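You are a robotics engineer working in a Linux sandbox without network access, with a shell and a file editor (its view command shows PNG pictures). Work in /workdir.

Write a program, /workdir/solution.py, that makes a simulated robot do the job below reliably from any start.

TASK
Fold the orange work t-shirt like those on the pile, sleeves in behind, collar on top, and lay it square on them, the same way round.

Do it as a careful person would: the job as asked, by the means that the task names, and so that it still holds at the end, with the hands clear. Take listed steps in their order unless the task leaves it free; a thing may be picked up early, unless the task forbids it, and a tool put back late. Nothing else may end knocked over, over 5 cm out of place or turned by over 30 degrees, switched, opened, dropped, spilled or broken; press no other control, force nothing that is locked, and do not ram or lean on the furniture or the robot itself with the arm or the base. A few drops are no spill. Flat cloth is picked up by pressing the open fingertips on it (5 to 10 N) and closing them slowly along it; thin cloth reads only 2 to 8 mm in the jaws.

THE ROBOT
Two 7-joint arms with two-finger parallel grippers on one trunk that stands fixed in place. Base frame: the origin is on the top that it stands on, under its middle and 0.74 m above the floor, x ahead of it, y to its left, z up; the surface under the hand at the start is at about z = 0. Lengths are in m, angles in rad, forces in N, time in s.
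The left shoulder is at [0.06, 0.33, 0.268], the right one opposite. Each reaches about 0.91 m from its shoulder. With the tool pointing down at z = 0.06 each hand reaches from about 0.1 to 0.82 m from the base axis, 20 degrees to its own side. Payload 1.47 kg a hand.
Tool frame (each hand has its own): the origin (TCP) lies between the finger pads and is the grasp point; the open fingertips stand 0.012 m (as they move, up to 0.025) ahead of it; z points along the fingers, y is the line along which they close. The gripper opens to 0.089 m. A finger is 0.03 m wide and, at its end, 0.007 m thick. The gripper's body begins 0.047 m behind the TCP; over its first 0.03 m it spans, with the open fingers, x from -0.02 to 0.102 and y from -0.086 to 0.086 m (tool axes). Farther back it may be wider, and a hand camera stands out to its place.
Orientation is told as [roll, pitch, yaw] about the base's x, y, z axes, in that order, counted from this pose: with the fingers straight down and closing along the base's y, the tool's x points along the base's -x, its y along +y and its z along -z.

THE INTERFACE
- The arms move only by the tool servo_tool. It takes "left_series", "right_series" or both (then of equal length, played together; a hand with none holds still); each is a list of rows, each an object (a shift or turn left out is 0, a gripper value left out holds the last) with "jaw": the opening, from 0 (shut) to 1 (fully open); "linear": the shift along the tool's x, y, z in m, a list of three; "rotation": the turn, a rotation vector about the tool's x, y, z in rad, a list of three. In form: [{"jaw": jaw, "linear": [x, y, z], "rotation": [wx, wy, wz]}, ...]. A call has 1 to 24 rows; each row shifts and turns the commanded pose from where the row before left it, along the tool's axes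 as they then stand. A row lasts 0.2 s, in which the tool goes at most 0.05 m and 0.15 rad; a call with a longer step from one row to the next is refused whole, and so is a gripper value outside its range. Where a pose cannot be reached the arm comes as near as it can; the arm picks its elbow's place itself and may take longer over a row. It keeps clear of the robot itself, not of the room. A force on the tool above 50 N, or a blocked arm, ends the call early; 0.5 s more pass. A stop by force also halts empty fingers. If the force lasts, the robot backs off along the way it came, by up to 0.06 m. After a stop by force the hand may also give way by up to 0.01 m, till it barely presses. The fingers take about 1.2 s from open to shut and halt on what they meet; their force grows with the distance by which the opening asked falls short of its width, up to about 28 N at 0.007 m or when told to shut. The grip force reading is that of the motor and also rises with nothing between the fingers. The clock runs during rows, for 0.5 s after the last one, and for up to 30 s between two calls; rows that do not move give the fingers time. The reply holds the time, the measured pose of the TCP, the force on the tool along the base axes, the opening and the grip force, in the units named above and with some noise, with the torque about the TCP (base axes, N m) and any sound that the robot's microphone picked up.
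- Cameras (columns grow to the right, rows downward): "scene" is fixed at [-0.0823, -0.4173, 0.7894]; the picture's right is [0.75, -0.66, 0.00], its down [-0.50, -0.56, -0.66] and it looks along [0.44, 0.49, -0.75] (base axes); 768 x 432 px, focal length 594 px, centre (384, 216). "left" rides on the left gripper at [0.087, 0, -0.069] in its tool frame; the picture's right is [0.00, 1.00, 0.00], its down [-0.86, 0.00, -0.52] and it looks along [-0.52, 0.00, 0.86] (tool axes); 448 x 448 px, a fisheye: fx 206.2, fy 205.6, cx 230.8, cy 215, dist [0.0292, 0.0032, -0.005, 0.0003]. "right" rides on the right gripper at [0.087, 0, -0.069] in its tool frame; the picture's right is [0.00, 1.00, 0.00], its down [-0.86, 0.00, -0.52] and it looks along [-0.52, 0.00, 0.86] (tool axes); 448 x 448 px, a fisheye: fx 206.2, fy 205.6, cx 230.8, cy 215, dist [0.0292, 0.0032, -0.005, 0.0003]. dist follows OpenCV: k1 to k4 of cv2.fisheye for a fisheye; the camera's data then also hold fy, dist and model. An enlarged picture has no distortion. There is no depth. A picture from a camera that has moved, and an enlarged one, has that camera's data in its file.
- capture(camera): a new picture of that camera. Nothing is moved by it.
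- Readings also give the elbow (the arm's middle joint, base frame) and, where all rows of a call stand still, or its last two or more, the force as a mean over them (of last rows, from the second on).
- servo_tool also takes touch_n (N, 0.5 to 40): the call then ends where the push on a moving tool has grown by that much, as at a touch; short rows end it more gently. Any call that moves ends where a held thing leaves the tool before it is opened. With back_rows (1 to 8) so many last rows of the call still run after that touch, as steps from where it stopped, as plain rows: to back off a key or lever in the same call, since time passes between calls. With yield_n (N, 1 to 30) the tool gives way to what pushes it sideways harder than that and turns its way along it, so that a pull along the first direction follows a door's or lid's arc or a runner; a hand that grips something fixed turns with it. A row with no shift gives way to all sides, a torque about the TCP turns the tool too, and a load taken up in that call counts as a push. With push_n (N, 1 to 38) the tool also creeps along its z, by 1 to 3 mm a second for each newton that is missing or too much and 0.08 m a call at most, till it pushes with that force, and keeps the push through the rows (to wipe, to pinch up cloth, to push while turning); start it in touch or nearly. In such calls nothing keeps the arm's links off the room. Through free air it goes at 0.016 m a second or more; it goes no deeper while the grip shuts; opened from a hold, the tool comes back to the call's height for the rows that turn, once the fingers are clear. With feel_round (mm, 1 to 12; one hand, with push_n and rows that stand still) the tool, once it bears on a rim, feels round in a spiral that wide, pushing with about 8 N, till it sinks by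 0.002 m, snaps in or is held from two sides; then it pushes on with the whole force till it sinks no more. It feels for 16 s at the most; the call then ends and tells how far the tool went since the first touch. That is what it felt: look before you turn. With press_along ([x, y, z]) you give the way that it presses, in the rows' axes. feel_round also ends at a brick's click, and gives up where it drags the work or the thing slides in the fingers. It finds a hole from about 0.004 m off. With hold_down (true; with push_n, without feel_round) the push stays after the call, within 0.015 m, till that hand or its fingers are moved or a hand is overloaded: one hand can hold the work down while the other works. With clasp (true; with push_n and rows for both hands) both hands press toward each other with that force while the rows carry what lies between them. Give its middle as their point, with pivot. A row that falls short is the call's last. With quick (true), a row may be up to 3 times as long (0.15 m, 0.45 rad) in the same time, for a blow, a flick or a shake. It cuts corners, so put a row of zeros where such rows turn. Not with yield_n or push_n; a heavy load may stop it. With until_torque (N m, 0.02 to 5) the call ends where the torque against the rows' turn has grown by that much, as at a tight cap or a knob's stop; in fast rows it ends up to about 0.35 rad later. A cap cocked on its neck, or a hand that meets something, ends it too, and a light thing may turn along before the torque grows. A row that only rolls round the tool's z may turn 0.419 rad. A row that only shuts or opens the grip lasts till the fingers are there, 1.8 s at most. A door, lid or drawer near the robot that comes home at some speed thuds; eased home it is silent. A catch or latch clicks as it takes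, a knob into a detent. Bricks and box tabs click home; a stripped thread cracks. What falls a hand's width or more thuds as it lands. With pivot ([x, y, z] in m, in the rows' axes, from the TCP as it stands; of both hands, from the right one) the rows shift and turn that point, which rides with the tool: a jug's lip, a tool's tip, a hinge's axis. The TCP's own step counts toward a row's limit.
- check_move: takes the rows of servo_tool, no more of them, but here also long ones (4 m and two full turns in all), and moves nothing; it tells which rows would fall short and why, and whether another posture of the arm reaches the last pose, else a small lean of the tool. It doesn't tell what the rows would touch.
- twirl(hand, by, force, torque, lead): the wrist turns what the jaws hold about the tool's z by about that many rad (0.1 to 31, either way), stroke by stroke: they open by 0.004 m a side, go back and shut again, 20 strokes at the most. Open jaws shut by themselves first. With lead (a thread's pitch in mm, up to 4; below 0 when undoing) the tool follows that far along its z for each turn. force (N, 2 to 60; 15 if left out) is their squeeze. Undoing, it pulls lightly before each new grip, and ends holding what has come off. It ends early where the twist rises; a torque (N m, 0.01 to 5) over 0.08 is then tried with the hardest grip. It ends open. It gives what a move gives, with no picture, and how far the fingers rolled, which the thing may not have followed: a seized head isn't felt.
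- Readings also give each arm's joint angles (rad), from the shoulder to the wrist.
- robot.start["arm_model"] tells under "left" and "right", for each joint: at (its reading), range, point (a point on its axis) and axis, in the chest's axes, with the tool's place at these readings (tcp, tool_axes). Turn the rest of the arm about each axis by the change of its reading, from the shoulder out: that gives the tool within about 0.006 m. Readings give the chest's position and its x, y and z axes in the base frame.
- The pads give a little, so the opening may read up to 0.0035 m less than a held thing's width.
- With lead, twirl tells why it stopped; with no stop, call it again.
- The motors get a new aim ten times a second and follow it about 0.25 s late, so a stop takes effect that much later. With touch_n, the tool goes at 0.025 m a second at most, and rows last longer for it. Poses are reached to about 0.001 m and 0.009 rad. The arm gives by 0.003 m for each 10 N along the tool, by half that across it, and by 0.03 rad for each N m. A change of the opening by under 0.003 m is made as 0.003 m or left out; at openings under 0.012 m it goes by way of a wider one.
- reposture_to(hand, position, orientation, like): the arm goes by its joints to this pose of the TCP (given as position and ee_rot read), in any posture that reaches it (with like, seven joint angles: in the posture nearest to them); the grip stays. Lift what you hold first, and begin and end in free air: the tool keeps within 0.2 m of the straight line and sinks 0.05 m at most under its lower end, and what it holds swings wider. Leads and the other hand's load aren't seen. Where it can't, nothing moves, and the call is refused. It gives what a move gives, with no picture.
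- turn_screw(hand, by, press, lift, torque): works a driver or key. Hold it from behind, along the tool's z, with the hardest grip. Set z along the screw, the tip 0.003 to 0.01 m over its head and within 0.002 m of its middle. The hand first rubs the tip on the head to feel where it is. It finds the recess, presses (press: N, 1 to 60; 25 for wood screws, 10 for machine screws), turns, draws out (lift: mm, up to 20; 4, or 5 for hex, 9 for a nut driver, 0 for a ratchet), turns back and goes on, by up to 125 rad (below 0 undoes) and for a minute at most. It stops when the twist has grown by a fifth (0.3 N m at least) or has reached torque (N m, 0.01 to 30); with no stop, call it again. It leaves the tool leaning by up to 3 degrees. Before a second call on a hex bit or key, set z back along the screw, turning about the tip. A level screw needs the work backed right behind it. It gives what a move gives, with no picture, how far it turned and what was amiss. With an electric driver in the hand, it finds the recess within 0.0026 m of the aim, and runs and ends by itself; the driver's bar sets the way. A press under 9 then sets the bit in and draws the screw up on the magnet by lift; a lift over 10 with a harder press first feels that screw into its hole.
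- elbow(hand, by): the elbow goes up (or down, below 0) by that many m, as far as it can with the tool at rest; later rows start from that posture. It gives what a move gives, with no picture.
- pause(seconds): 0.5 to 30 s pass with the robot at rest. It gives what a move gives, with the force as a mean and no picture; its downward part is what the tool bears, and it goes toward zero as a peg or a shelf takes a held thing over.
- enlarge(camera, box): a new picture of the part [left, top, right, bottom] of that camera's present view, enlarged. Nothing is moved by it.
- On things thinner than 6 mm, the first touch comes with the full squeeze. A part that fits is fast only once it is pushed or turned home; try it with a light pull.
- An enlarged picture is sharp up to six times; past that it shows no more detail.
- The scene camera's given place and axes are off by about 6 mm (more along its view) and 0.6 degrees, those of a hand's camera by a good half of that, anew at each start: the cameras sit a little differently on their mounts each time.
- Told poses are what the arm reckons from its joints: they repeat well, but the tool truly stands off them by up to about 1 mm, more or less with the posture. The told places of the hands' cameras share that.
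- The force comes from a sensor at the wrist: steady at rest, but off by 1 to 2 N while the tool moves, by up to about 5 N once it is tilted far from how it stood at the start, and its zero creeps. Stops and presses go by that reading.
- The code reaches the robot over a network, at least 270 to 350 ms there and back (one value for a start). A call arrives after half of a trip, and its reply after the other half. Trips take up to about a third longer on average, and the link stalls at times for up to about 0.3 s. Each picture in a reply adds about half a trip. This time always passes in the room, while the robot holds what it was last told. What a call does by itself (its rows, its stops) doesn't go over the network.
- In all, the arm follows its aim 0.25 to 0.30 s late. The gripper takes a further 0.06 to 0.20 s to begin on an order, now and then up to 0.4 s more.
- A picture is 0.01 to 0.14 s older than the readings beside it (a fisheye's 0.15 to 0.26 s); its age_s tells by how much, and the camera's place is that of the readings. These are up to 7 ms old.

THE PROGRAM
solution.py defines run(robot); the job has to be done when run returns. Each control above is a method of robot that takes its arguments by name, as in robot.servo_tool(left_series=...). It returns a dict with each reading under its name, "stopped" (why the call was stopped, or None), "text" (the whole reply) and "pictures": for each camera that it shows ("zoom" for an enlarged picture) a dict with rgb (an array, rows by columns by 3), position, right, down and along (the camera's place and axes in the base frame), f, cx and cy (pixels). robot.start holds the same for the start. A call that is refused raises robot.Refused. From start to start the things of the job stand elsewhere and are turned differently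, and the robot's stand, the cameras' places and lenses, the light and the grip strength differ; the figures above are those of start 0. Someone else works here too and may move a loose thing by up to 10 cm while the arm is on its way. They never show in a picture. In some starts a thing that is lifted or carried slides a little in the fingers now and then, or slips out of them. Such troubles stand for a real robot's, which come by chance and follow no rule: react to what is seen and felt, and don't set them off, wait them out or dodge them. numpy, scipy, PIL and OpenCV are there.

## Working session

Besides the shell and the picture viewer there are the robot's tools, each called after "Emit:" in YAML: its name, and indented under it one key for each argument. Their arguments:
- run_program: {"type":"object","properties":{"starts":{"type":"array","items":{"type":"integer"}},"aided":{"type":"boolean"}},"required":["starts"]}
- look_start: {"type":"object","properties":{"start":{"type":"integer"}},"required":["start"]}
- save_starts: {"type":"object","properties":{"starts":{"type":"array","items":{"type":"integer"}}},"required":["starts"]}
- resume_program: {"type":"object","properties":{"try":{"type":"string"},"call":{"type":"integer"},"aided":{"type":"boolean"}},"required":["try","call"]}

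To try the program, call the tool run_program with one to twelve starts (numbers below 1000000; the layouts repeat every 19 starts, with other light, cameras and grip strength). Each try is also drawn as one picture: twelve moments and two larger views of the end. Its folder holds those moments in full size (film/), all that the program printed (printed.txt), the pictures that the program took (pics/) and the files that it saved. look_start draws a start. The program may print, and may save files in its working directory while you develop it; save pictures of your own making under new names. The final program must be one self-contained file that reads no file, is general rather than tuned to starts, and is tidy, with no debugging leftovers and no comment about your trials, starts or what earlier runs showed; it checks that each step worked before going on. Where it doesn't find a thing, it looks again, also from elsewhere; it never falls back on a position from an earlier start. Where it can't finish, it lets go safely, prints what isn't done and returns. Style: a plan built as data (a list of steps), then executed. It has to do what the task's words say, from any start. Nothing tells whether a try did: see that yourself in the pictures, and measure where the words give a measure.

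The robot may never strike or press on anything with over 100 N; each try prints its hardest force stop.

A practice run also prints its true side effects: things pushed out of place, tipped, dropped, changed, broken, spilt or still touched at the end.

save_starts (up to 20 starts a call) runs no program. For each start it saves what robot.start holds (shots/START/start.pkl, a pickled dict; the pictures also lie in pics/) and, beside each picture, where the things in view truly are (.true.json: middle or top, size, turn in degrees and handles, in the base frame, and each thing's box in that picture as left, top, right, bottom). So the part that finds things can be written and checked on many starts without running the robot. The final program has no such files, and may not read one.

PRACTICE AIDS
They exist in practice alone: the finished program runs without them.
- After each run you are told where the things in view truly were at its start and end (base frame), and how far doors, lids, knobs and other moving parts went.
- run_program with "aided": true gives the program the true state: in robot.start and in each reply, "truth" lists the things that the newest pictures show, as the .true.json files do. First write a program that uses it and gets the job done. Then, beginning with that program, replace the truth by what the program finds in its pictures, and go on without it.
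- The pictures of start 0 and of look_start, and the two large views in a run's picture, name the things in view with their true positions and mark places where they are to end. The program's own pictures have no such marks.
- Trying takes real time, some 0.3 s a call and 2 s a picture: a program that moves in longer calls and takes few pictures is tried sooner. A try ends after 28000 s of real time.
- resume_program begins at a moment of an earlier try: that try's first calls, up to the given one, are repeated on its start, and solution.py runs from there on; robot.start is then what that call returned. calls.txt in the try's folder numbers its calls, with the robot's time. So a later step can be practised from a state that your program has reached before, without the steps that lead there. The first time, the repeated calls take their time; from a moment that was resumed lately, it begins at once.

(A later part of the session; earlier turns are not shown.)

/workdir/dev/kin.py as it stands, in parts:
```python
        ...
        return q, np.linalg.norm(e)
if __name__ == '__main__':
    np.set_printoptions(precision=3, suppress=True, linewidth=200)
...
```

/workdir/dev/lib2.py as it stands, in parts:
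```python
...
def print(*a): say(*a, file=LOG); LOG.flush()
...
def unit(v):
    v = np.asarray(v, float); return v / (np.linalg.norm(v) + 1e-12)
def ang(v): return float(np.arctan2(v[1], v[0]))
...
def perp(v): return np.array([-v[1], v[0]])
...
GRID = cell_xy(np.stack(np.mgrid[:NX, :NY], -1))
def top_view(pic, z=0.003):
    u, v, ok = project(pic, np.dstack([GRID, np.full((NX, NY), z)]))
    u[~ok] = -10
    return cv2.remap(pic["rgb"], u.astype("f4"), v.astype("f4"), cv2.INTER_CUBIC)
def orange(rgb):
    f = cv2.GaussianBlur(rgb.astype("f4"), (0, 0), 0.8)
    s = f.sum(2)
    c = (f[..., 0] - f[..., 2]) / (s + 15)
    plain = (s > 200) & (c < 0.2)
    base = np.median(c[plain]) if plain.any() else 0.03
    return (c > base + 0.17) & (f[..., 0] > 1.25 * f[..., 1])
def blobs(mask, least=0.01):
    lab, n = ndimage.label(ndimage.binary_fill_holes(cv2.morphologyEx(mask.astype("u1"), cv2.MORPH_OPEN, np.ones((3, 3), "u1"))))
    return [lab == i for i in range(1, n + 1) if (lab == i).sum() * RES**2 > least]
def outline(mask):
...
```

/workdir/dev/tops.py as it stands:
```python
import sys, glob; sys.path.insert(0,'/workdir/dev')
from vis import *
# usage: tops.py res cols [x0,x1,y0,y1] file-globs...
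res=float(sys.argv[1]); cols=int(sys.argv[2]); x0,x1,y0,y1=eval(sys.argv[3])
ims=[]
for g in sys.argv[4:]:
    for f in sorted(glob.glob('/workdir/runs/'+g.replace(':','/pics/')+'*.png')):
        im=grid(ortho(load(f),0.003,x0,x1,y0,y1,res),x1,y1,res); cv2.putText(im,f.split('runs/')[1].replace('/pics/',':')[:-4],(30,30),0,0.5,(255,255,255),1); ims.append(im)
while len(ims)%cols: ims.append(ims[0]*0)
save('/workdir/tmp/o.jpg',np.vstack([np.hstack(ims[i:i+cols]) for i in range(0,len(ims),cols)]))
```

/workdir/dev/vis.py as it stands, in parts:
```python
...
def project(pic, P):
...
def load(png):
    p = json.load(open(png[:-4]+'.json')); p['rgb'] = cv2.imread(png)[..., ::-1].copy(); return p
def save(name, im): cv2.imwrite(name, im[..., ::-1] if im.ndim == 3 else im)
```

Emit:
run_program:
  starts: [16,0,11,10,4,17,14,3,5,8,12,13]
  aided: true

```text
start 16: the program ran to its end; ended at 54 s after 26 calls; force stops 0; side effects: none; picture: runs/009_start16/film.png
truly, at the start (base frame, m): orange work t-shirt middle [0.246, -0.125, 0.017], its own corners (two of the hem, then the upper outer ends) [[0.438, 0.095, 0.002], [0.021, -0.096, 0.002], [0.423, -0.334, 0.002], [0.263, -0.047, 0.07]], the middle of its top edge [0.282, -0.175, 0.04], 35% lying open; folded orange t-shirt middle [0.312, -0.628, 0.029], turned -82.0 degrees; folded orange t-shirt middle [0.314, -0.616, 0.009], turned -85.0 degrees
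truly, at the end (base frame, m): orange work t-shirt middle [0.391, 0.079, 0.007], its own corners (two of the hem, then the upper outer ends) [[0.464, 0.439, 0.002], [0.359, 0.424, 0.004], [0.348, -0.144, 0.001], [0.363, -0.087, 0.001]], the middle of its top edge [0.416, -0.22, 0.002], 55% lying open
variant 0

start 0: the program ran to its end; ended at 51 s after 23 calls; force stops 0; side effects: none; picture: runs/009_start0/film.png
truly, at the start (base frame, m): orange work t-shirt middle [0.244, -0.136, 0.017], its own corners (two of the hem, then the upper outer ends) [[0.412, 0.103, 0.002], [0.017, -0.131, 0.002], [0.442, -0.325, 0.002], [0.253, -0.057, 0.07]], the middle of its top edge [0.286, -0.182, 0.04], 35% lying open
truly, at the end (base frame, m): orange work t-shirt middle [0.386, 0.071, 0.006], its own corners (two of the hem, then the upper outer ends) [[0.606, 0.422, 0.002], [0.317, 0.416, 0.002], [0.276, -0.147, 0.001], [0.659, -0.102, 0.004]], the middle of its top edge [0.359, -0.224, 0.002], 75% lying open
variant 1

start 11: the program ran to its end; ended at 49 s after 23 calls; force stops 0; side effects: none; picture: runs/009_start11/film.png
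truly, at the start (base frame, m): orange work t-shirt middle [0.217, -0.156, 0.017], its own corners (two of the hem, then the upper outer ends) [[0.43, 0.044, 0.002], [-0.003, -0.107, 0.002], [0.374, -0.381, 0.002], [0.242, -0.08, 0.07]], the middle of its top edge [0.249, -0.21, 0.04], 35% lying open; folded orange t-shirt middle [0.184, -0.664, 0.029], turned -97.0 degrees; folded orange t-shirt middle [0.188, -0.664, 0.009], turned -100.0 degrees
truly, at the end (base frame, m): orange work t-shirt middle [0.419, 0.088, 0.006], its own corners (two of the hem, then the upper outer ends) [[0.268, 0.449, 0.002], [0.508, 0.432, 0.007], [0.479, -0.14, 0.008], [0.172, -0.082, 0.001]], the middle of its top edge [0.423, -0.201, 0.004], 73% lying open
variant 2

start 10: the program ran to its end; ended at 60 s after 25 calls; force stops 0; side effects: none; picture: runs/009_start10/film.png
truly, at the start (base frame, m): orange work t-shirt middle [0.233, -0.147, 0.017], its own corners (two of the hem, then the upper outer ends) [[0.355, 0.118, 0.002], [0.009, -0.183, 0.002], [0.462, -0.297, 0.002], [0.228, -0.067, 0.07]], the middle of its top edge [0.283, -0.185, 0.04], 35% lying open; folded orange t-shirt middle [0.166, -0.571, 0.029], turned -92.0 degrees; folded orange t-shirt middle [0.171, -0.57, 0.009], turned -95.0 degrees
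truly, at the end (base frame, m): orange work t-shirt middle [0.409, 0.09, 0.009], its own corners (two of the hem, then the upper outer ends) [[0.595, 0.398, 0.002], [0.219, 0.434, 0.002], [0.132, -0.136, 0.005], [0.632, -0.042, 0.001]], the middle of its top edge [0.413, -0.154, 0.002], 71% lying open
variant 3

start 4: the program ran to its end; ended at 21 s after 9 calls; force stops 0; side effects: none; picture: runs/009_start4/film.png
truly, at the start (base frame, m): orange work t-shirt middle [0.234, -0.158, 0.017], its own corners (two of the hem, then the upper outer ends) [[0.352, 0.109, 0.002], [0.011, -0.198, 0.002], [0.466, -0.305, 0.002], [0.227, -0.079, 0.07]], the middle of its top edge [0.284, -0.196, 0.04], 35% lying open; folded orange t-shirt middle [0.304, -0.689, 0.029], turned -82.0 degrees; folded orange t-shirt middle [0.307, -0.677, 0.009], turned -84.0 degrees
truly, at the end (base frame, m): orange work t-shirt middle [0.281, -0.178, 0.015], its own corners (two of the hem, then the upper outer ends) [[0.342, 0.116, 0.002], [0.035, -0.225, 0.002], [0.594, -0.319, 0.021], [0.243, -0.083, 0.067]], the middle of its top edge [0.358, -0.235, 0.026], 37% lying open
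variant 4

start 17: the program ran to its end; ended at 29 s after 9 calls; force stops 0; side effects: none; picture: runs/009_start17/film.png
truly, at the start (base frame, m): orange work t-shirt middle [0.234, -0.155, 0.017], its own corners (two of the hem, then the upper outer ends) [[0.426, 0.065, 0.002], [0.009, -0.126, 0.002], [0.411, -0.364, 0.002], [0.251, -0.077, 0.07]], the middle of its top edge [0.27, -0.205, 0.04], 35% lying open; folded orange t-shirt middle [0.27, -0.658, 0.029], turned -67.0 degrees; folded orange t-shirt middle [0.269, -0.66, 0.009], turned -70.0 degrees
truly, at the end (base frame, m): orange work t-shirt middle [0.464, 0.116, 0.013], its own corners (two of the hem, then the upper outer ends) [[0.562, 0.509, 0.002], [0.249, 0.161, 0.003], [0.569, -0.257, 0.016], [0.462, 0.292, 0.031]], the middle of its top edge [0.495, -0.015, 0.026], 37% lying open
variant 5

start 14: the program ran to its end; ended at 26 s after 10 calls; force stops 0; side effects: none; picture: runs/009_start14/film.png
truly, at the start (base frame, m): orange work t-shirt middle [0.212, -0.154, 0.017], its own corners (two of the hem, then the upper outer ends) [[0.372, 0.09, 0.002], [-0.014, -0.157, 0.002], [0.416, -0.337, 0.002], [0.218, -0.075, 0.07]], the middle of its top edge [0.255, -0.199, 0.04], 35% lying open; folded orange t-shirt middle [0.246, -0.62, 0.029], turned -85.0 degrees; folded orange t-shirt middle [0.249, -0.611, 0.009], turned -87.0 degrees
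truly, at the end (base frame, m): orange work t-shirt middle [0.257, -0.133, 0.018], its own corners (two of the hem, then the upper outer ends) [[0.372, 0.087, 0.01], [-0.01, -0.153, 0.014], [0.461, -0.193, 0.001], [0.209, -0.009, 0.01]], the middle of its top edge [0.376, -0.12, 0.008], 32% lying open
variant 6

start 3: the program ran to its end; ended at 28 s after 10 calls; force stops 1, the hardest at 50 N; side effects: none; picture: runs/009_start3/film.png
truly, at the start (base frame, m): orange work t-shirt middle [0.227, -0.158, 0.017], its own corners (two of the hem, then the upper outer ends) [[0.46, 0.019, 0.002], [0.013, -0.084, 0.002], [0.359, -0.398, 0.002], [0.26, -0.085, 0.07]], the middle of its top edge [0.253, -0.215, 0.04], 35% lying open; folded orange t-shirt middle [0.208, -0.585, 0.029], turned -95.0 degrees; folded orange t-shirt middle [0.213, -0.588, 0.009], turned -97.0 degrees
truly, at the end (base frame, m): orange work t-shirt middle [0.297, -0.146, 0.018], its own corners (two of the hem, then the upper outer ends) [[0.465, -0.002, 0.002], [0.074, -0.118, 0.014], [0.57, -0.381, 0.008], [0.26, -0.011, 0.005]], the middle of its top edge [0.345, -0.088, 0.02], 32% lying open
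variant 7

start 5: the program ran to its end; ended at 56 s after 26 calls; force stops 0; side effects: none; picture: runs/009_start5/film.png
truly, at the start (base frame, m): orange work t-shirt middle [0.246, -0.171, 0.017], its own corners (two of the hem, then the upper outer ends) [[0.383, 0.087, 0.002], [0.02, -0.194, 0.002], [0.466, -0.334, 0.002], [0.245, -0.091, 0.07]], the middle of its top edge [0.293, -0.212, 0.04], 35% lying open; folded orange t-shirt middle [0.307, -0.7, 0.029], turned -91.0 degrees; folded orange t-shirt middle [0.312, -0.698, 0.009], turned -94.0 degrees
truly, at the end (base frame, m): orange work t-shirt middle [0.408, 0.091, 0.011], its own corners (two of the hem, then the upper outer ends) [[0.476, 0.443, 0.001], [0.367, 0.435, 0.002], [0.382, -0.101, 0.027], [0.397, -0.063, 0.002]], the middle of its top edge [0.46, -0.2, 0.004], 45% lying open
variant 8

start 8: the program ran to its end; ended at 50 s after 23 calls; force stops 0; side effects: none; picture: runs/009_start8/film.png
truly, at the start (base frame, m): orange work t-shirt middle [0.237, -0.145, 0.017], its own corners (two of the hem, then the upper outer ends) [[0.363, 0.118, 0.002], [0.013, -0.178, 0.002], [0.464, -0.298, 0.002], [0.233, -0.065, 0.07]], the middle of its top edge [0.286, -0.184, 0.04], 35% lying open
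truly, at the end (base frame, m): orange work t-shirt middle [0.391, 0.071, 0.008], its own corners (two of the hem, then the upper outer ends) [[0.615, 0.414, 0.002], [0.306, 0.397, 0.002], [0.183, -0.164, 0.001], [0.676, -0.101, 0.001]], the middle of its top edge [0.388, -0.171, 0.017], 74% lying open
variant 9

start 12: the program ran to its end; ended at 28 s after 11 calls; force stops 0; side effects: none; picture: runs/009_start12/film.png
truly, at the start (base frame, m): orange work t-shirt middle [0.254, -0.155, 0.017], its own corners (two of the hem, then the upper outer ends) [[0.328, 0.128, 0.002], [0.04, -0.229, 0.002], [0.506, -0.263, 0.002], [0.235, -0.077, 0.07]], the middle of its top edge [0.309, -0.184, 0.04], 35% lying open; folded orange t-shirt middle [0.285, -0.665, 0.029], turned -99.0 degrees; folded orange t-shirt middle [0.29, -0.663, 0.009], turned -101.0 degrees
truly, at the end (base frame, m): orange work t-shirt middle [0.296, -0.167, 0.014], its own corners (two of the hem, then the upper outer ends) [[0.323, 0.129, 0.002], [0.064, -0.247, 0.002], [0.627, -0.306, 0.023], [0.232, -0.072, 0.026]], the middle of its top edge [0.39, -0.227, 0.023], 36% lying open
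variant 10

start 13: the program ran to its end; ended at 52 s after 23 calls; force stops 0; side effects: none; picture: runs/009_start13/film.png
truly, at the start (base frame, m): orange work t-shirt middle [0.231, -0.15, 0.017], its own corners (two of the hem, then the upper outer ends) [[0.35, 0.117, 0.002], [0.008, -0.188, 0.002], [0.462, -0.298, 0.002], [0.225, -0.07, 0.07]], the middle of its top edge [0.281, -0.187, 0.04], 35% lying open; folded orange t-shirt middle [0.298, -0.676, 0.029], turned -108.0 degrees; folded orange t-shirt middle [0.301, -0.664, 0.009], turned -111.0 degrees
truly, at the end (base frame, m): orange work t-shirt middle [0.296, -0.16, 0.02], its own corners (two of the hem, then the upper outer ends) [[0.302, 0.155, 0.002], [0.139, -0.276, 0.002], [0.23, -0.347, 0.001], [0.245, -0.087, 0.005]], the middle of its top edge [0.322, -0.203, 0.068], 31% lying open
variant 11
```

```bash
cd /workdir; cat > dev/last.py <<'E'
import sys, glob, subprocess
# usage: last.py res cols box run cam starts...
res, cols, box, run, cam = sys.argv[1:6]
a=[]
for s in sys.argv[6:]:
    f=sorted(glob.glob('/workdir/runs/%s_start%s/pics/*_%s.png'%(run,s,cam)))[-1]
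    a.append('%s_start%s:%s'%(run,s,f.split('/')[-1][:-4]))
subprocess.run(['python3','/workdir/dev/tops.py',res,cols,box]+a)
E
python3 dev/last.py 0.0015 3 "[0.05,0.72,-0.35,0.55]" 009 right 16 5 0 11 10 8; grep -h -E "real|STOP|OFF|NOTE" runs/009_start16/log.txt | tail -3; grep -E "STOP|OFF|NOTE" runs/009_*/log.txt | cut -c1-220
```

```text
== mid t=39.8 real 580 
== down t=46.1 real 678 
== end t=52.1 real 728 
runs/009_start12/log.txt:STOPPED stopped in row 1 (left hand): the force on the tool changed by as much as was asked; the commanded pose now lies on the row's line, as far along as the tool got
runs/009_start12/log.txt:OFF right [ 0.6187 -0.3134  0.0445] [ 0.628 -0.31   0.05 ]
runs/009_start13/log.txt:NOTE ['left hand out of reach, approached as far as the arm can: row 8 (row 8: the arm would meet the other arm; short by 0.043 m and 0.035 rad)']
runs/009_start13/log.txt:OFF left [ 0.1526 -0.1239  0.2338] [ 0.092 -0.212  0.09 ]
runs/009_start13/log.txt:OFF left [ 0.1505 -0.1269  0.1979] [ 0.09  -0.216  0.054]
runs/009_start13/log.txt:NOTE ['left hand out of reach, approached as far as the arm can: row 18 (row 18: the arm is stretched; short by 0.012 m and 0.017 rad)']
runs/009_start13/log.txt:OFF left [0.4632 0.4117 0.5897] [0.36  0.39  0.687]
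runs/009_start13/log.txt:OFF right [ 0.3605 -0.1658  0.4708] [ 0.36  -0.166  0.674]
runs/009_start13/log.txt:OFF left [0.4642 0.4417 0.5868] [0.36  0.42  0.687]
runs/009_start13/log.txt:OFF left [0.5819 0.4083 0.3055] [0.6   0.42  0.497]
runs/009_start13/log.txt:OFF right [ 0.4875 -0.2156  0.2139] [ 0.58  -0.166  0.484]
runs/009_start13/log.txt:NOTE ["right hand out of reach, approached as far as the arm can: row 13 (row 13: the arm would meet the robot's body; short by 0.009 m and 0.0 rad)"]
runs/009_start13/log.txt:OFF left [0.2516 0.4125 0.1572] [0.25 0.42 0.03]
runs/009_start13/log.txt:OFF right [ 0.1463 -0.2643  0.0682] [ 0.16  -0.166  0.03 ]
runs/009_start13/log.txt:NOTE ['left hand out of reach, approached as far as the arm can: row 15 (row 15: the arm is stretched; short by 0.032 m and 0.14 rad)']
runs/009_start13/log.txt:OFF left [0.5185 0.3036 0.4508] [0.42 0.3  0.42]
runs/009_start13/log.txt:OFF right [ 0.5029 -0.1288  0.3544] [ 0.42 -0.08  0.42]
runs/009_start14/log.txt:NOTE ['right hand out of reach, approached as far as the arm can: row 12 (row 12: the arm would meet the other arm; short by 0.035 m and 0.0 rad)']
runs/009_start14/log.txt:OFF right [0.3072 0.0236 0.3857] [0.314 0.025 0.393]
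runs/009_start14/log.txt:OFF right [ 0.4813 -0.2987  0.0386] [ 0.5  -0.3   0.04]
runs/009_start14/log.txt:OFF right [ 0.4004 -0.2962  0.4183] [ 0.42 -0.3   0.42]
runs/009_start3/log.txt:NOTE ['right hand out of reach, approached as far as the arm can: row 16 (row 16: the arm would meet the other arm; short by 0.013 m and 0.0 rad)']
runs/009_start3/log.txt:OFF right [0.3264 0.0454 0.4634] [0.32 0.08 0.5 ]
runs/009_start3/log.txt:STOPPED stopped in row 17 (right hand): the force on the tool passed its limit at 50 N (the readings are from after the stop); the commanded pose is now the measured one
```

View /workdir/tmp/o.jpg

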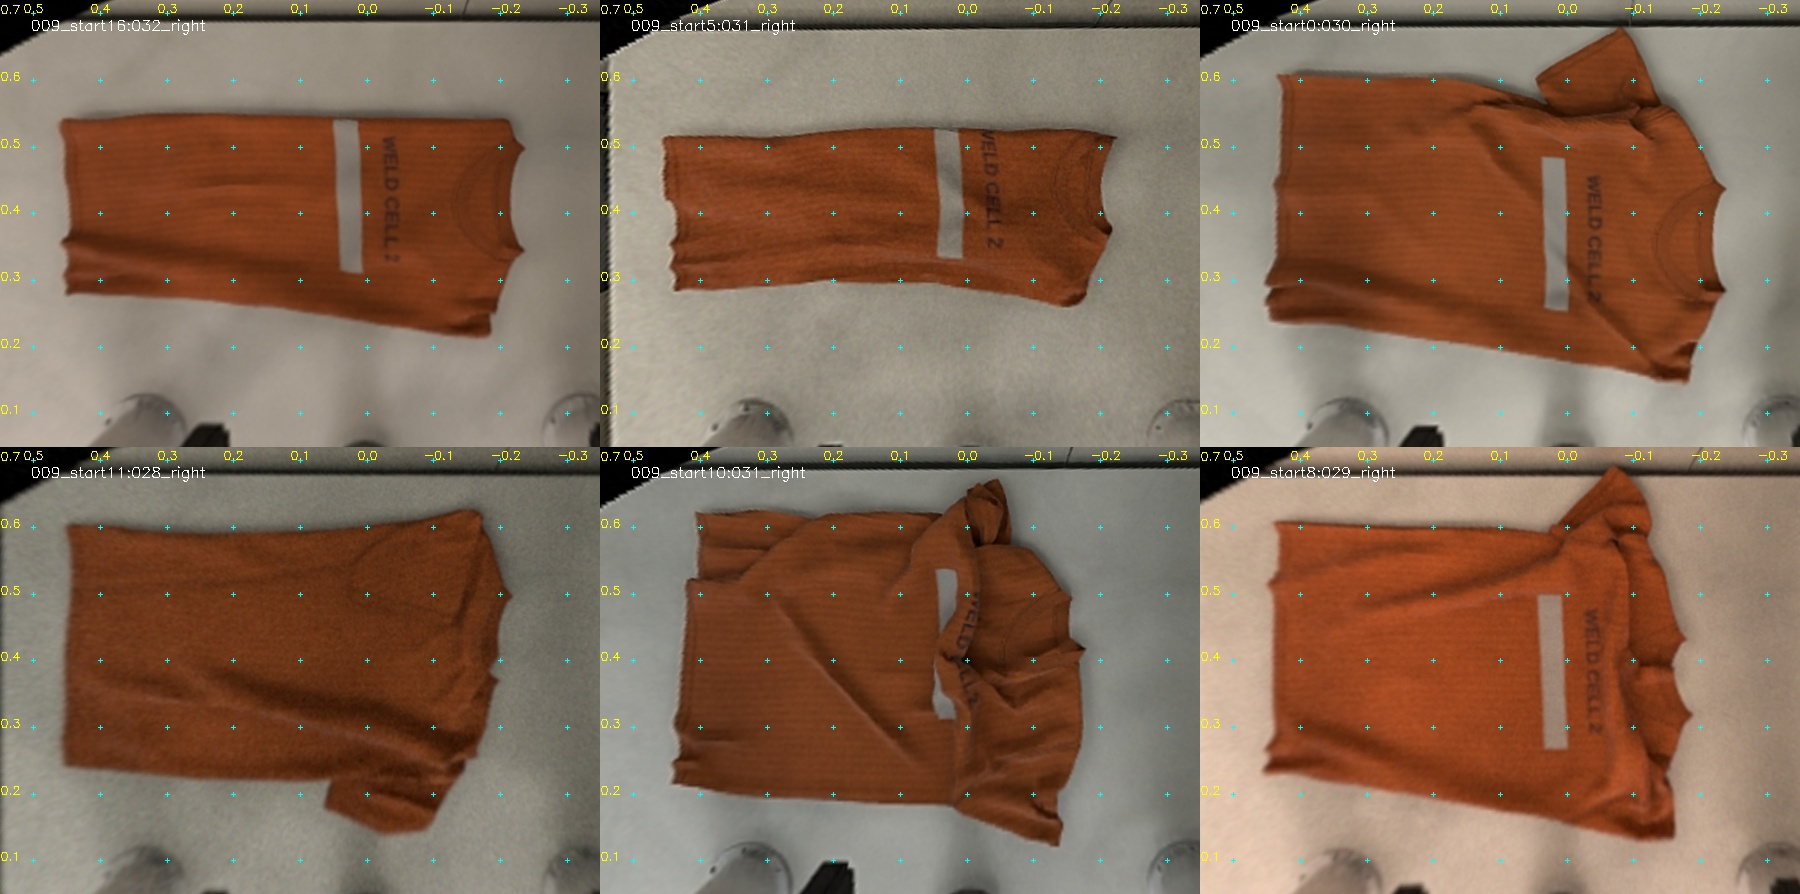

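```bash
cd /workdir; python3 dev/last.py 0.0012 3 "[0.0,0.68,-0.48,0.22]" 009 right 4 12 14 3 17 13
```

```text
(no output)
```

View /workdir/tmp/o.jpg

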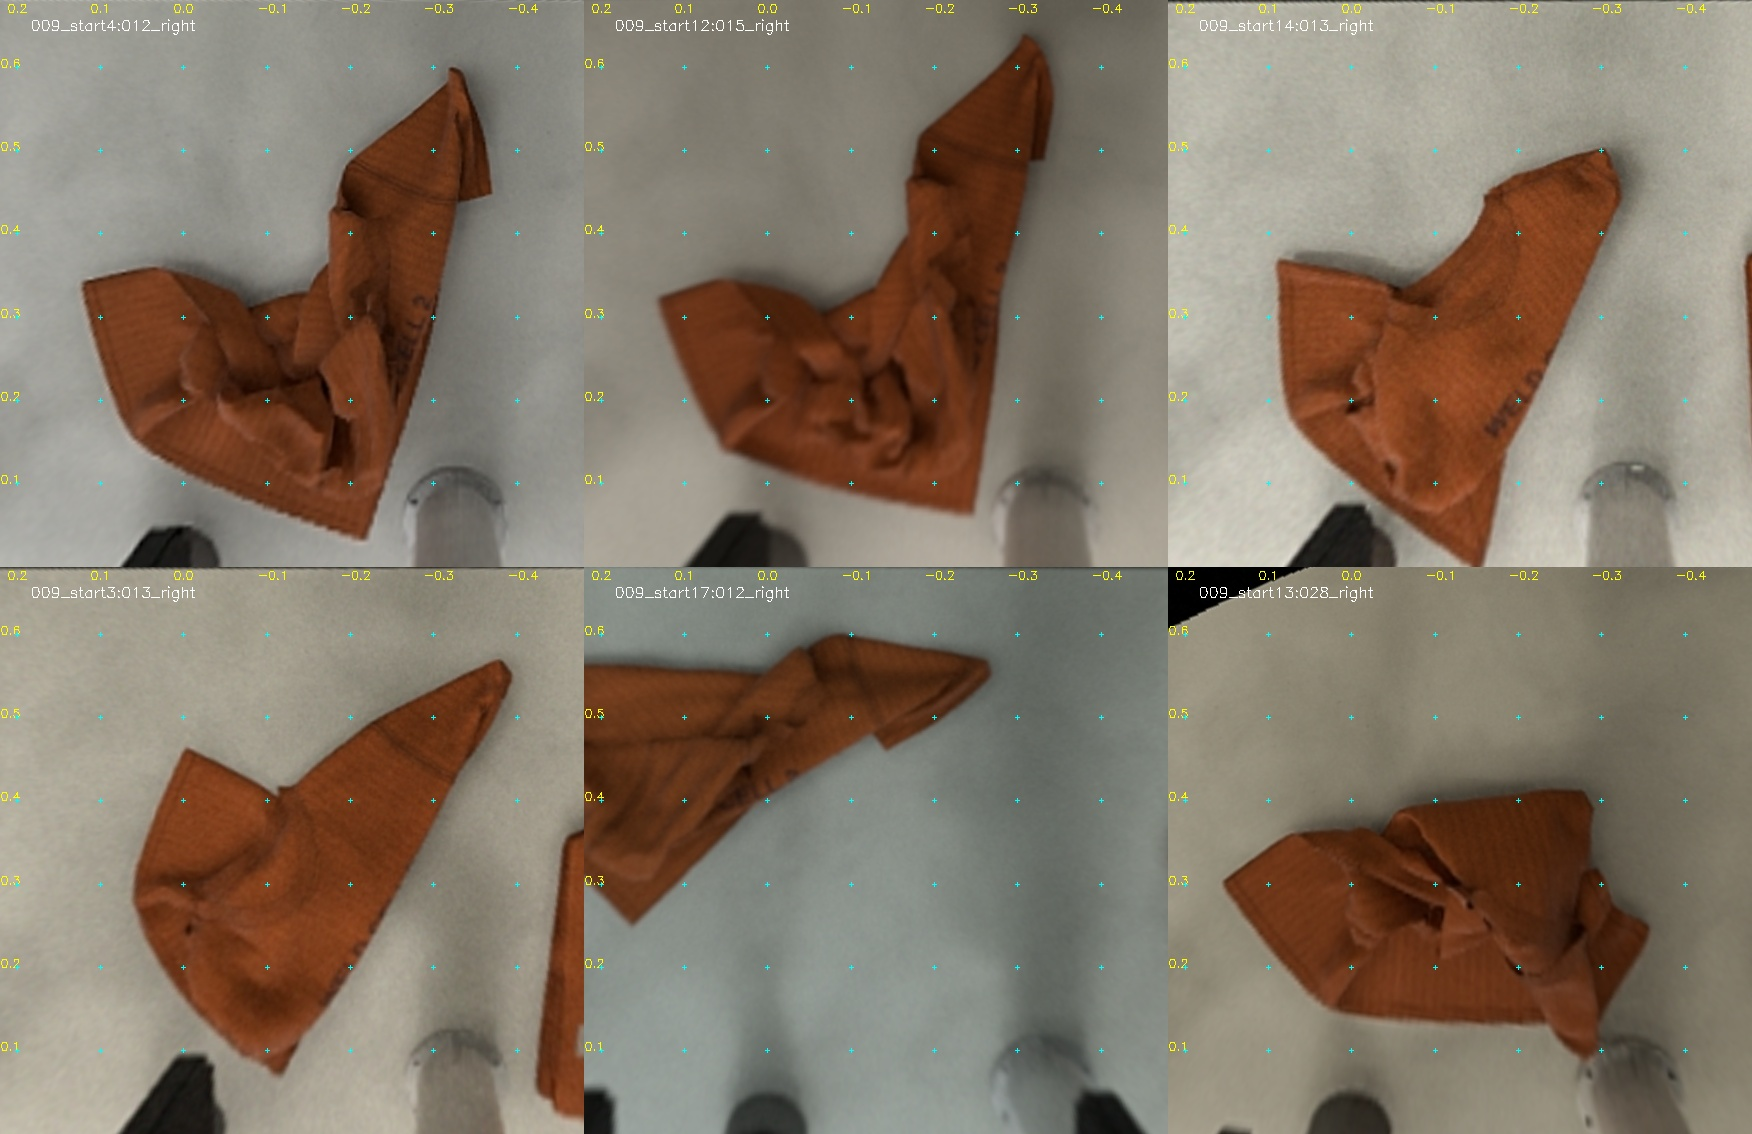

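```bash
cd /workdir; cat > dev/tpl.py <<'E'
import sys; sys.path.insert(0,'/workdir/dev')
from vis import *
def patch(pic,c,yaw,z,hu=0.22,hv=0.19,res=0.0006):
    u=np.arange(hu,-hu,-res); v=np.arange(hv,-hv,-res); U,V=np.meshgrid(u,v,indexing='ij')
    X=c[0]+U*np.cos(yaw)-V*np.sin(yaw); Y=c[1]+U*np.sin(yaw)+V*np.cos(yaw)
    a,b,ok=project(pic,np.stack([X,Y,X*0+z],-1)); a[~ok]=-10
    im=cv2.remap(pic['rgb'],a.astype('f4'),b.astype('f4'),cv2.INTER_CUBIC)
    im=(255*(im/235.)**0.8).clip(0,255).astype('u1')
    for uu in np.arange(-0.5,0.51,0.05):
        for vv in np.arange(-0.2,0.21,0.05):
            cv2.drawMarker(im,(int((hv-vv)/res),int((hu-uu)/res)),(0,255,255),0,5)
    p=lambda uu,vv:(int((hv-vv)/res),int((hu-uu)/res))
    cv2.rectangle(im,p(0.186,0.143),p(-0.186,-0.143),(0,0,255),1)
    return im
if __name__=='__main__':
    a=patch(load('runs/008_start16/pics/004_right.png'),(0.312,-0.628),np.radians(8),0.039)
    b=patch(load('runs/005_start17/pics/004_right.png'),(0.27,-0.658),np.radians(23),0.039)
    c=patch(load('runs/009_start16/pics/032_right.png'),(0.42,-0.05),np.radians(-90),0.005)
    save('tmp/o.jpg',np.hstack([a,b,c]))
E
python3 dev/tpl.py
```

```text
(no output)
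```

View /workdir/tmp/o.jpg

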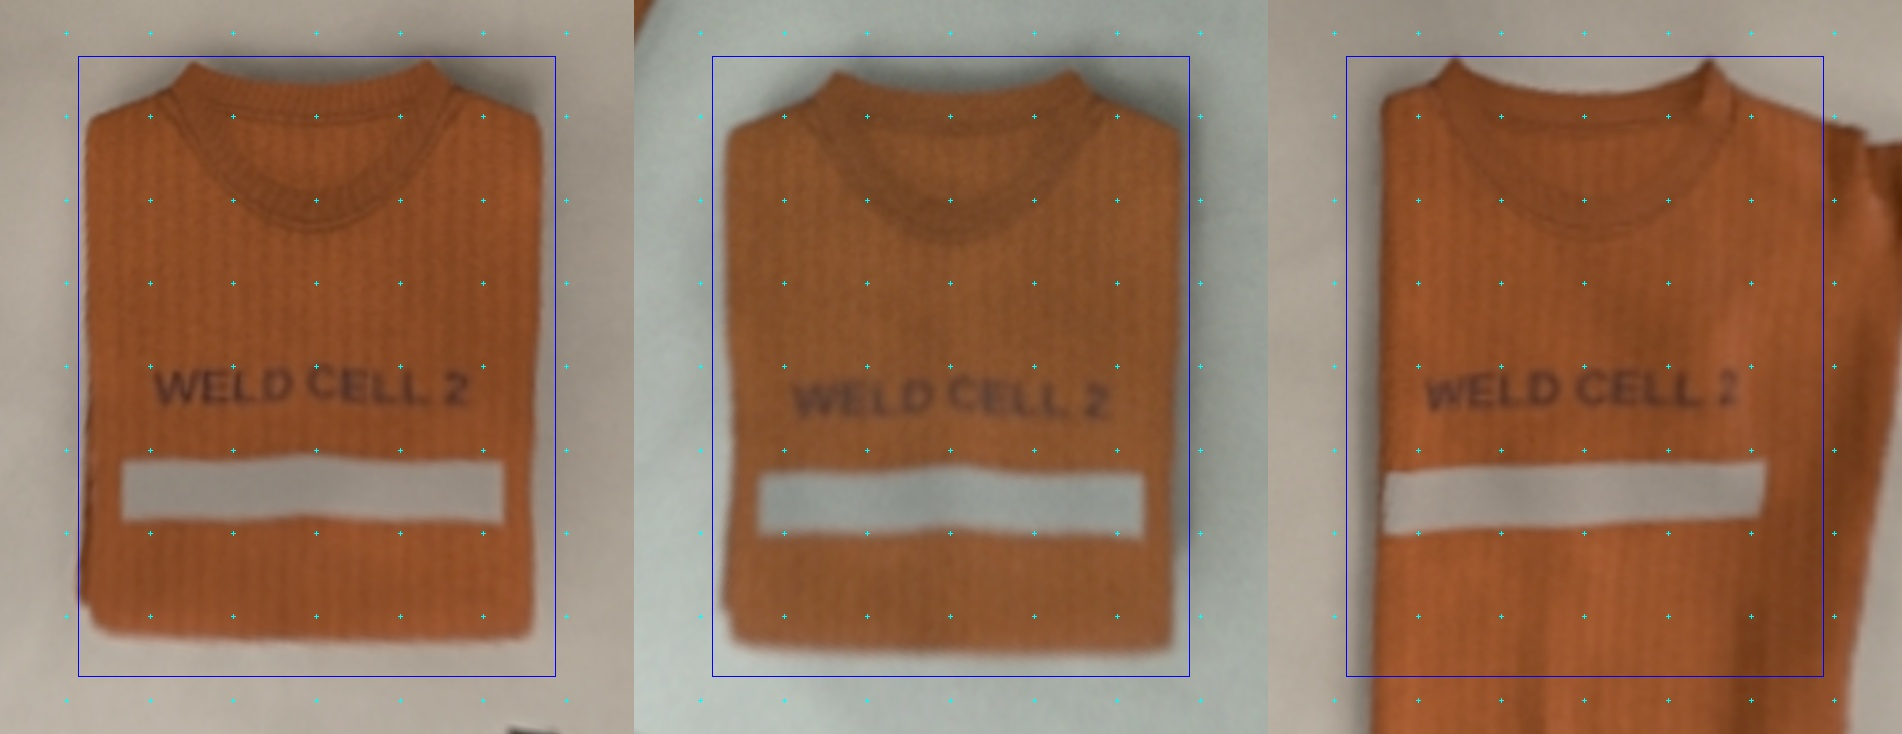

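```bash
cd /workdir; for s in 16 0 11 5 8 13; do grep -A3 "over B" runs/009_start$s/log.txt | cut -c1-130 | sed -n '2p'; grep -A2 "== stretch" runs/009_start$s/log.txt | cut -c1-75 | tail -2; done; ls runs/009_start16/pics | grep png | tr '\n' ' '; python3 dev/tops.py 0.0013 3 "[0.0,0.65,-0.45,0.25]" 009_start16:008 009_start0:008 009_start11:008 009_start5:007 009_start8:007 009_start13:007
```

```text
    l [0.1367, -0.0827, 0.0896] err 0.001 F [0.1, -0.2, 0.1] w 0.0404 0.0 q [0.88, 0.07, 0.5, 2.41, -0.06, 0.67, 0.97]
    l [0.3601, 0.4202, 0.609] err 0.001 F [0.6, -0.9, -0.4] w 0.004 27.8 q 
    r [0.3594, -0.1655, 0.6735] err 0.001 F [-0.2, 0.4, -1.0] w 0.0036 28.0
    l [0.1262, -0.1084, 0.0889] err 0.001 F [-0.4, 0.0, 0.0] w 0.0401 0.0 q [0.77, 0.17, 0.65, 2.32, -0.16, 0.7, 1.17]
    l [0.3599, 0.4195, 0.6085] err 0.002 F [0.1, -0.2, -0.8] w 0.0041 27.7 
    r [0.3605, -0.1648, 0.6741] err 0.001 F [0.0, 0.7, -0.7] w 0.0037 27.4 
    l [0.1293, -0.1167, 0.0888] err 0.002 F [-0.1, -0.1, 0.1] w 0.04 0.0 q [0.68, 0.21, 0.74, 2.28, -0.21, 0.71, 1.14]
    l [0.3599, 0.4205, 0.6092] err 0.001 F [0.0, -0.6, -0.6] w 0.0041 25.3 
    r [0.3597, -0.1649, 0.6736] err 0.001 F [-0.2, 0.6, -1.2] w 0.0035 24.8
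    l [0.1062, -0.124, 0.0886] err 0.001 F [0.0, 0.1, 0.0] w 0.04 0.1 q [0.97, 0.19, 0.51, 2.27, -0.15, 0.71, 1.18]
    l [0.3606, 0.4206, 0.6084] err 0.002 F [0.4, -0.6, -0.3] w 0.004 21.8 q
    r [0.36, -0.1725, 0.6441] err 0.001 F [-0.3, 0.9, 0.2] w 0.0024 9.5 q [
    l [0.1927, -0.1861, 0.0894] err 0.001 F [-0.1, 0.1, -0.3] w 0.0397 0.0 q [0.92, 0.42, 0.44, 1.96, -0.24, 0.82, 1.57]
    l [0.3604, 0.42, 0.6097] err 0.000 F [0.1, -1.5, -0.8] w 0.0041 28.2 q 
    r [0.3594, -0.1505, 0.742] err 0.001 F [0.3, 1.8, -1.1] w 0.0035 27.8 q
    l [0.1526, -0.1239, 0.2338] err 0.179 F [0.4, -0.1, -0.2] w 0.0404 0.0 q [0.6, -0.04, 0.76, 2.05, 0.02, 1.11, 1.09]
    l [0.4642, 0.4417, 0.5868] err 0.146 F [0.0, 0.0, -0.1] w 0.0 19.6 q [-
    r [0.3604, -0.1658, 0.4705] err 0.204 F [0.1, 0.2, -1.3] w 0.0048 3.1 q
000_left.png 000_right.png 000_scene.png 003_left.png 008_left.png 009_scene.png 011_left.png 015_scene.png 017_scene.png 018_left.png 019_right.png 022_scene.png 023_left.png 024_right.png 027_scene.png 030_scene.png 031_left.png 032_right.png 
```

View /workdir/tmp/o.jpg

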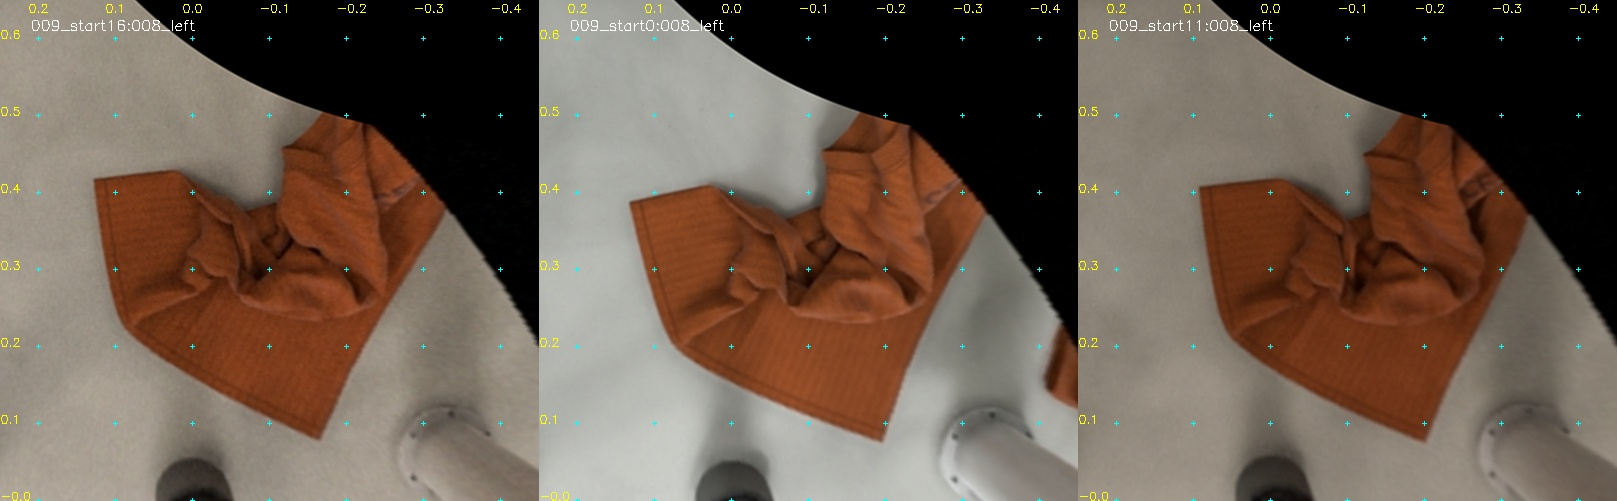

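```bash
cd /workdir; cat dev/lib2.py > dev/lib3.py; cat >> dev/lib3.py <<'E'

STRIPE = (0.229, 0.036)
def stripes(mask):
    closed = cv2.morphologyEx(mask.astype("u1"), cv2.MORPH_CLOSE, cv2.getStructuringElement(cv2.MORPH_ELLIPSE, (27, 27)))
    holes = cv2.morphologyEx((closed > mask).astype("u1"), cv2.MORPH_OPEN, np.ones((7, 7), "u1"))
    lab, n = ndimage.label(holes)
    out = []
    for i in range(1, n + 1):
        P = GRID[lab == i]; c = P.mean(0)
        w, V = np.linalg.eigh(np.cov((P - c).T))
        size = np.sqrt(12 * w[::-1])
        if 0.15 < size[0] < 0.26 and 0.022 < size[1] < 0.06: out.append((c, V[:, 0], size, lab == i))
    return out
class Front:
    def __init__(self, pic, z, near, toward):
        mask = orange(top_view(pic, z))
        c, u, self.stripe, hole = min(stripes(mask), key=lambda s: np.linalg.norm(s[0] - near))
        self.c, self.u = c, u * np.sign(u @ toward)
        self.P = outline(next(b for b in blobs(mask | ndimage.binary_dilation(hole, iterations=2)) if b[hole].any()))
        L = self.local(self.P)
        self.tips = []
        for s in (1, -1):
            ok = (np.abs(s * L[:, 1] - 0.075) < 0.04) & (L[:, 0] < 0.30)
            self.tips.append(self.P[ok][np.argmax(L[ok, 0])])
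        self.top = np.mean(self.tips, 0)
        self.u = unit(self.top - c)
        self.L = self.local(self.P)
    def local(self, p): return (np.asarray(p) - self.c) @ np.stack([self.u, perp(self.u)], 1)
    def world(self, u, v): return self.c + u * self.u + v * perp(self.u)
    def sides(self, u):
        v = self.L[np.abs(self.L[:, 0] - u) < 0.004, 1]
        return (v.min(), v.max()) if len(v) else (np.nan, np.nan)
    def ends(self, v):
        u = self.L[np.abs(self.L[:, 1] - v) < 0.004, 0]
        return (u.min(), u.max()) if len(u) else (np.nan, np.nan)
    def __repr__(self):
        f = lambda a: (np.round(a, 3) * 1000).astype(int).tolist()
        return "c %s ang %.1f stripe %s tips %s\n   sides %s\n   ends %s" % (f(self.c), np.degrees(ang(self.u)), f(self.stripe), f(self.local(self.tips)),
            [f(np.nan_to_num(self.sides(u))) for u in (0.2, 0.1, 0.0, -0.08, -0.25, -0.4)], [f(np.nan_to_num(self.ends(v))) for v in (0.12, 0.06, 0, -0.06, -0.12)])
E
cat > tmp/t1.py <<'E'
import sys,os; sys.path.insert(0,'/workdir/dev'); os.chdir('/workdir/tmp')
from vis import load
import lib3 as L, numpy as np, time
for f in ['009_start16/pics/032_right','009_start5/pics/031_right','009_start0/pics/030_right']:
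    t=time.time(); print(f, L.Front(load('/workdir/runs/'+f+'.png'),0.005,(0.4,0),(0,-1)), time.time()-t)
for f in ['008_start16','008_start0','005_start17','005_start3','005_start7','005_start12']:
    print(f, L.Front(load('/workdir/runs/'+f+'/pics/004_right.png'),0.036,(0.2,-0.6),(1,0)))
    print(open('/workdir/runs/'+f+'/printed.txt').read()[:0])
E
python3 tmp/t1.py; python3 -c "
import pickle,json,glob
for n in (16,17,3,7,12,13):
    for f in glob.glob('/workdir/shots/%d/pics/*.true.json'%n):
        t=json.load(open(f)); t=t if isinstance(t,list) else t.get('things',t)
        r=[x for x in t if 'folded' in str(x.get('name'))]
        if r: print(n,[{k:v for k,v in x.items() if k not in('name','box')} for x in r]); break
"
```

```text
009_start16/pics/032_right c [427, 27] ang -91.0 stripe [222, 37] tips [[257, 76], [258, -76]]
   sides [[-206, 116], [-195, 117], [-181, 113], [-170, 117], [-156, 116], [-150, 106]]
   ends [[-275, 233], [-422, 251], [-417, 239], [-414, 250], [-419, 235]] 0.07306241989135742
009_start5/pics/031_right c [426, 26] ang -85.8 stripe [187, 38] tips [[247, 67], [235, -67]]
   sides [[-140, 84], [-157, 89], [-135, 96], [-123, 108], [-113, 106], [-108, 117]]
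   ends [[-417, -366], [-423, 247], [-408, 224], [-417, 235], [-147, 209]] 0.07390260696411133
009_start0/pics/030_right c [371, 17] ang -92.0 stripe [230, 35] tips [[247, 76], [252, -76]]
   sides [[-213, 159], [-197, 301], [-185, 259], [-174, 209], [-154, 223], [-143, 221]]
   ends [[-411, 221], [-419, 242], [-414, 234], [-417, 246], [-425, 234]] 0.07032132148742676
008_start16 c [237, -637] ang 8.6 stripe [231, 37] tips [[256, 70], [257, -70]]
   sides [[-139, 135], [-136, 135], [-130, 137], [-129, 132], [0, 0], [0, 0]]
   ends [[-85, 230], [-88, 255], [-89, 245], [-91, 254], [-89, 232]]

008_start0 c [190, -565] ang -15.1 stripe [228, 37] tips [[257, 69], [257, -69]]
   sides [[-138, 133], [-135, 135], [-128, 139], [-129, 132], [0, 0], [0, 0]]
   ends [[-84, 230], [-88, 255], [-89, 244], [-90, 255], [-89, 229]]

005_start17 c [193, -691] ang 22.6 stripe [232, 39] tips [[257, 68], [260, -68]]
   sides [[-138, 137], [-136, 135], [-132, 132], [-132, 130], [0, 0], [0, 0]]
   ends [[-85, 229], [-88, 256], [-89, 247], [-89, 258], [-87, 234]]

005_start3 c [131, -576] ang -4.9 stripe [229, 37] tips [[256, 66], [259, -66]]
   sides [[-133, 136], [-134, 134], [-129, 132], [-130, 128], [0, 0], [0, 0]]
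   ends [[-84, 228], [-87, 256], [-86, 246], [-88, 257], [-84, 230]]

005_start7 c [157, -603] ang 7.6 stripe [228, 38] tips [[254, 66], [257, -66]]
   sides [[-133, 137], [-132, 134], [-129, 129], [-128, 127], [0, 0], [0, 0]]
   ends [[-84, 225], [-87, 253], [-87, 244], [-87, 256], [-85, 230]]

005_start12 c [205, -656] ang -7.5 stripe [235, 39] tips [[262, 70], [263, -70]]
   sides [[-141, 138], [-138, 139], [-132, 142], [-133, 135], [0, 0], [0, 0]]
   ends [[-85, 237], [-90, 259], [-91, 251], [-92, 262], [-90, 237]]

16 [{'centre': [0.312, -0.628, 0.029], 'size': [0.286, 0.372, 0.02], 'yaw': -82.0, 'tilt': 0, 'foot_top_z': [0.02, 0.039]}, {'centre': [0.314, -0.616, 0.009], 'size': [0.286, 0.372, 0.02], 'yaw': -85.0, 'tilt': 0, 'foot_top_z': [-0.004, 0.022]}]
17 [{'centre': [0.27, -0.658, 0.029], 'size': [0.286, 0.372, 0.02], 'yaw': -67.0, 'tilt': 0, 'foot_top_z': [0.02, 0.039]}, {'centre': [0.269, -0.66, 0.009], 'size': [0.286, 0.372, 0.02], 'yaw': -70.0, 'tilt': 0, 'foot_top_z': [-0.004, 0.022]}]
3 [{'centre': [0.208, -0.585, 0.029], 'size': [0.286, 0.372, 0.02], 'yaw': -95.0, 'tilt': 0, 'foot_top_z': [0.02, 0.039]}, {'centre': [0.213, -0.588, 0.009], 'size': [0.286, 0.372, 0.02], 'yaw': -97.0, 'tilt': 0, 'foot_top_z': [-0.004, 0.022]}]
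7 [{'centre': [0.229, -0.594, 0.029], 'size': [0.286, 0.372, 0.02], 'yaw': -82.0, 'tilt': 0, 'foot_top_z': [0.02, 0.039]}, {'centre': [0.231, -0.582, 0.009], 'size': [0.286, 0.372, 0.02], 'yaw': -85.0, 'tilt': 0, 'foot_top_z': [-0.004, 0.022]}]
12 [{'centre': [0.285, -0.665, 0.029], 'size': [0.286, 0.372, 0.02], 'yaw': -99.0, 'tilt': 0, 'foot_top_z': [0.02, 0.039]}, {'centre': [0.29, -0.663, 0.009], 'size': [0.286, 0.372, 0.02], 'yaw': -101.0, 'tilt': 0, 'foot_top_z': [-0.004, 0.022]}]
13 [{'centre': [0.298, -0.676, 0.029], 'size': [0.286, 0.372, 0.02], 'yaw': -108.0, 'tilt': 0, 'foot_top_z': [0.02, 0.039]}, {'centre': [0.301, -0.664, 0.009], 'size': [0.286, 0.372, 0.02], 'yaw': -111.0, 'tilt': 0, 'foot_top_z': [-0.004, 0.022]}]
```

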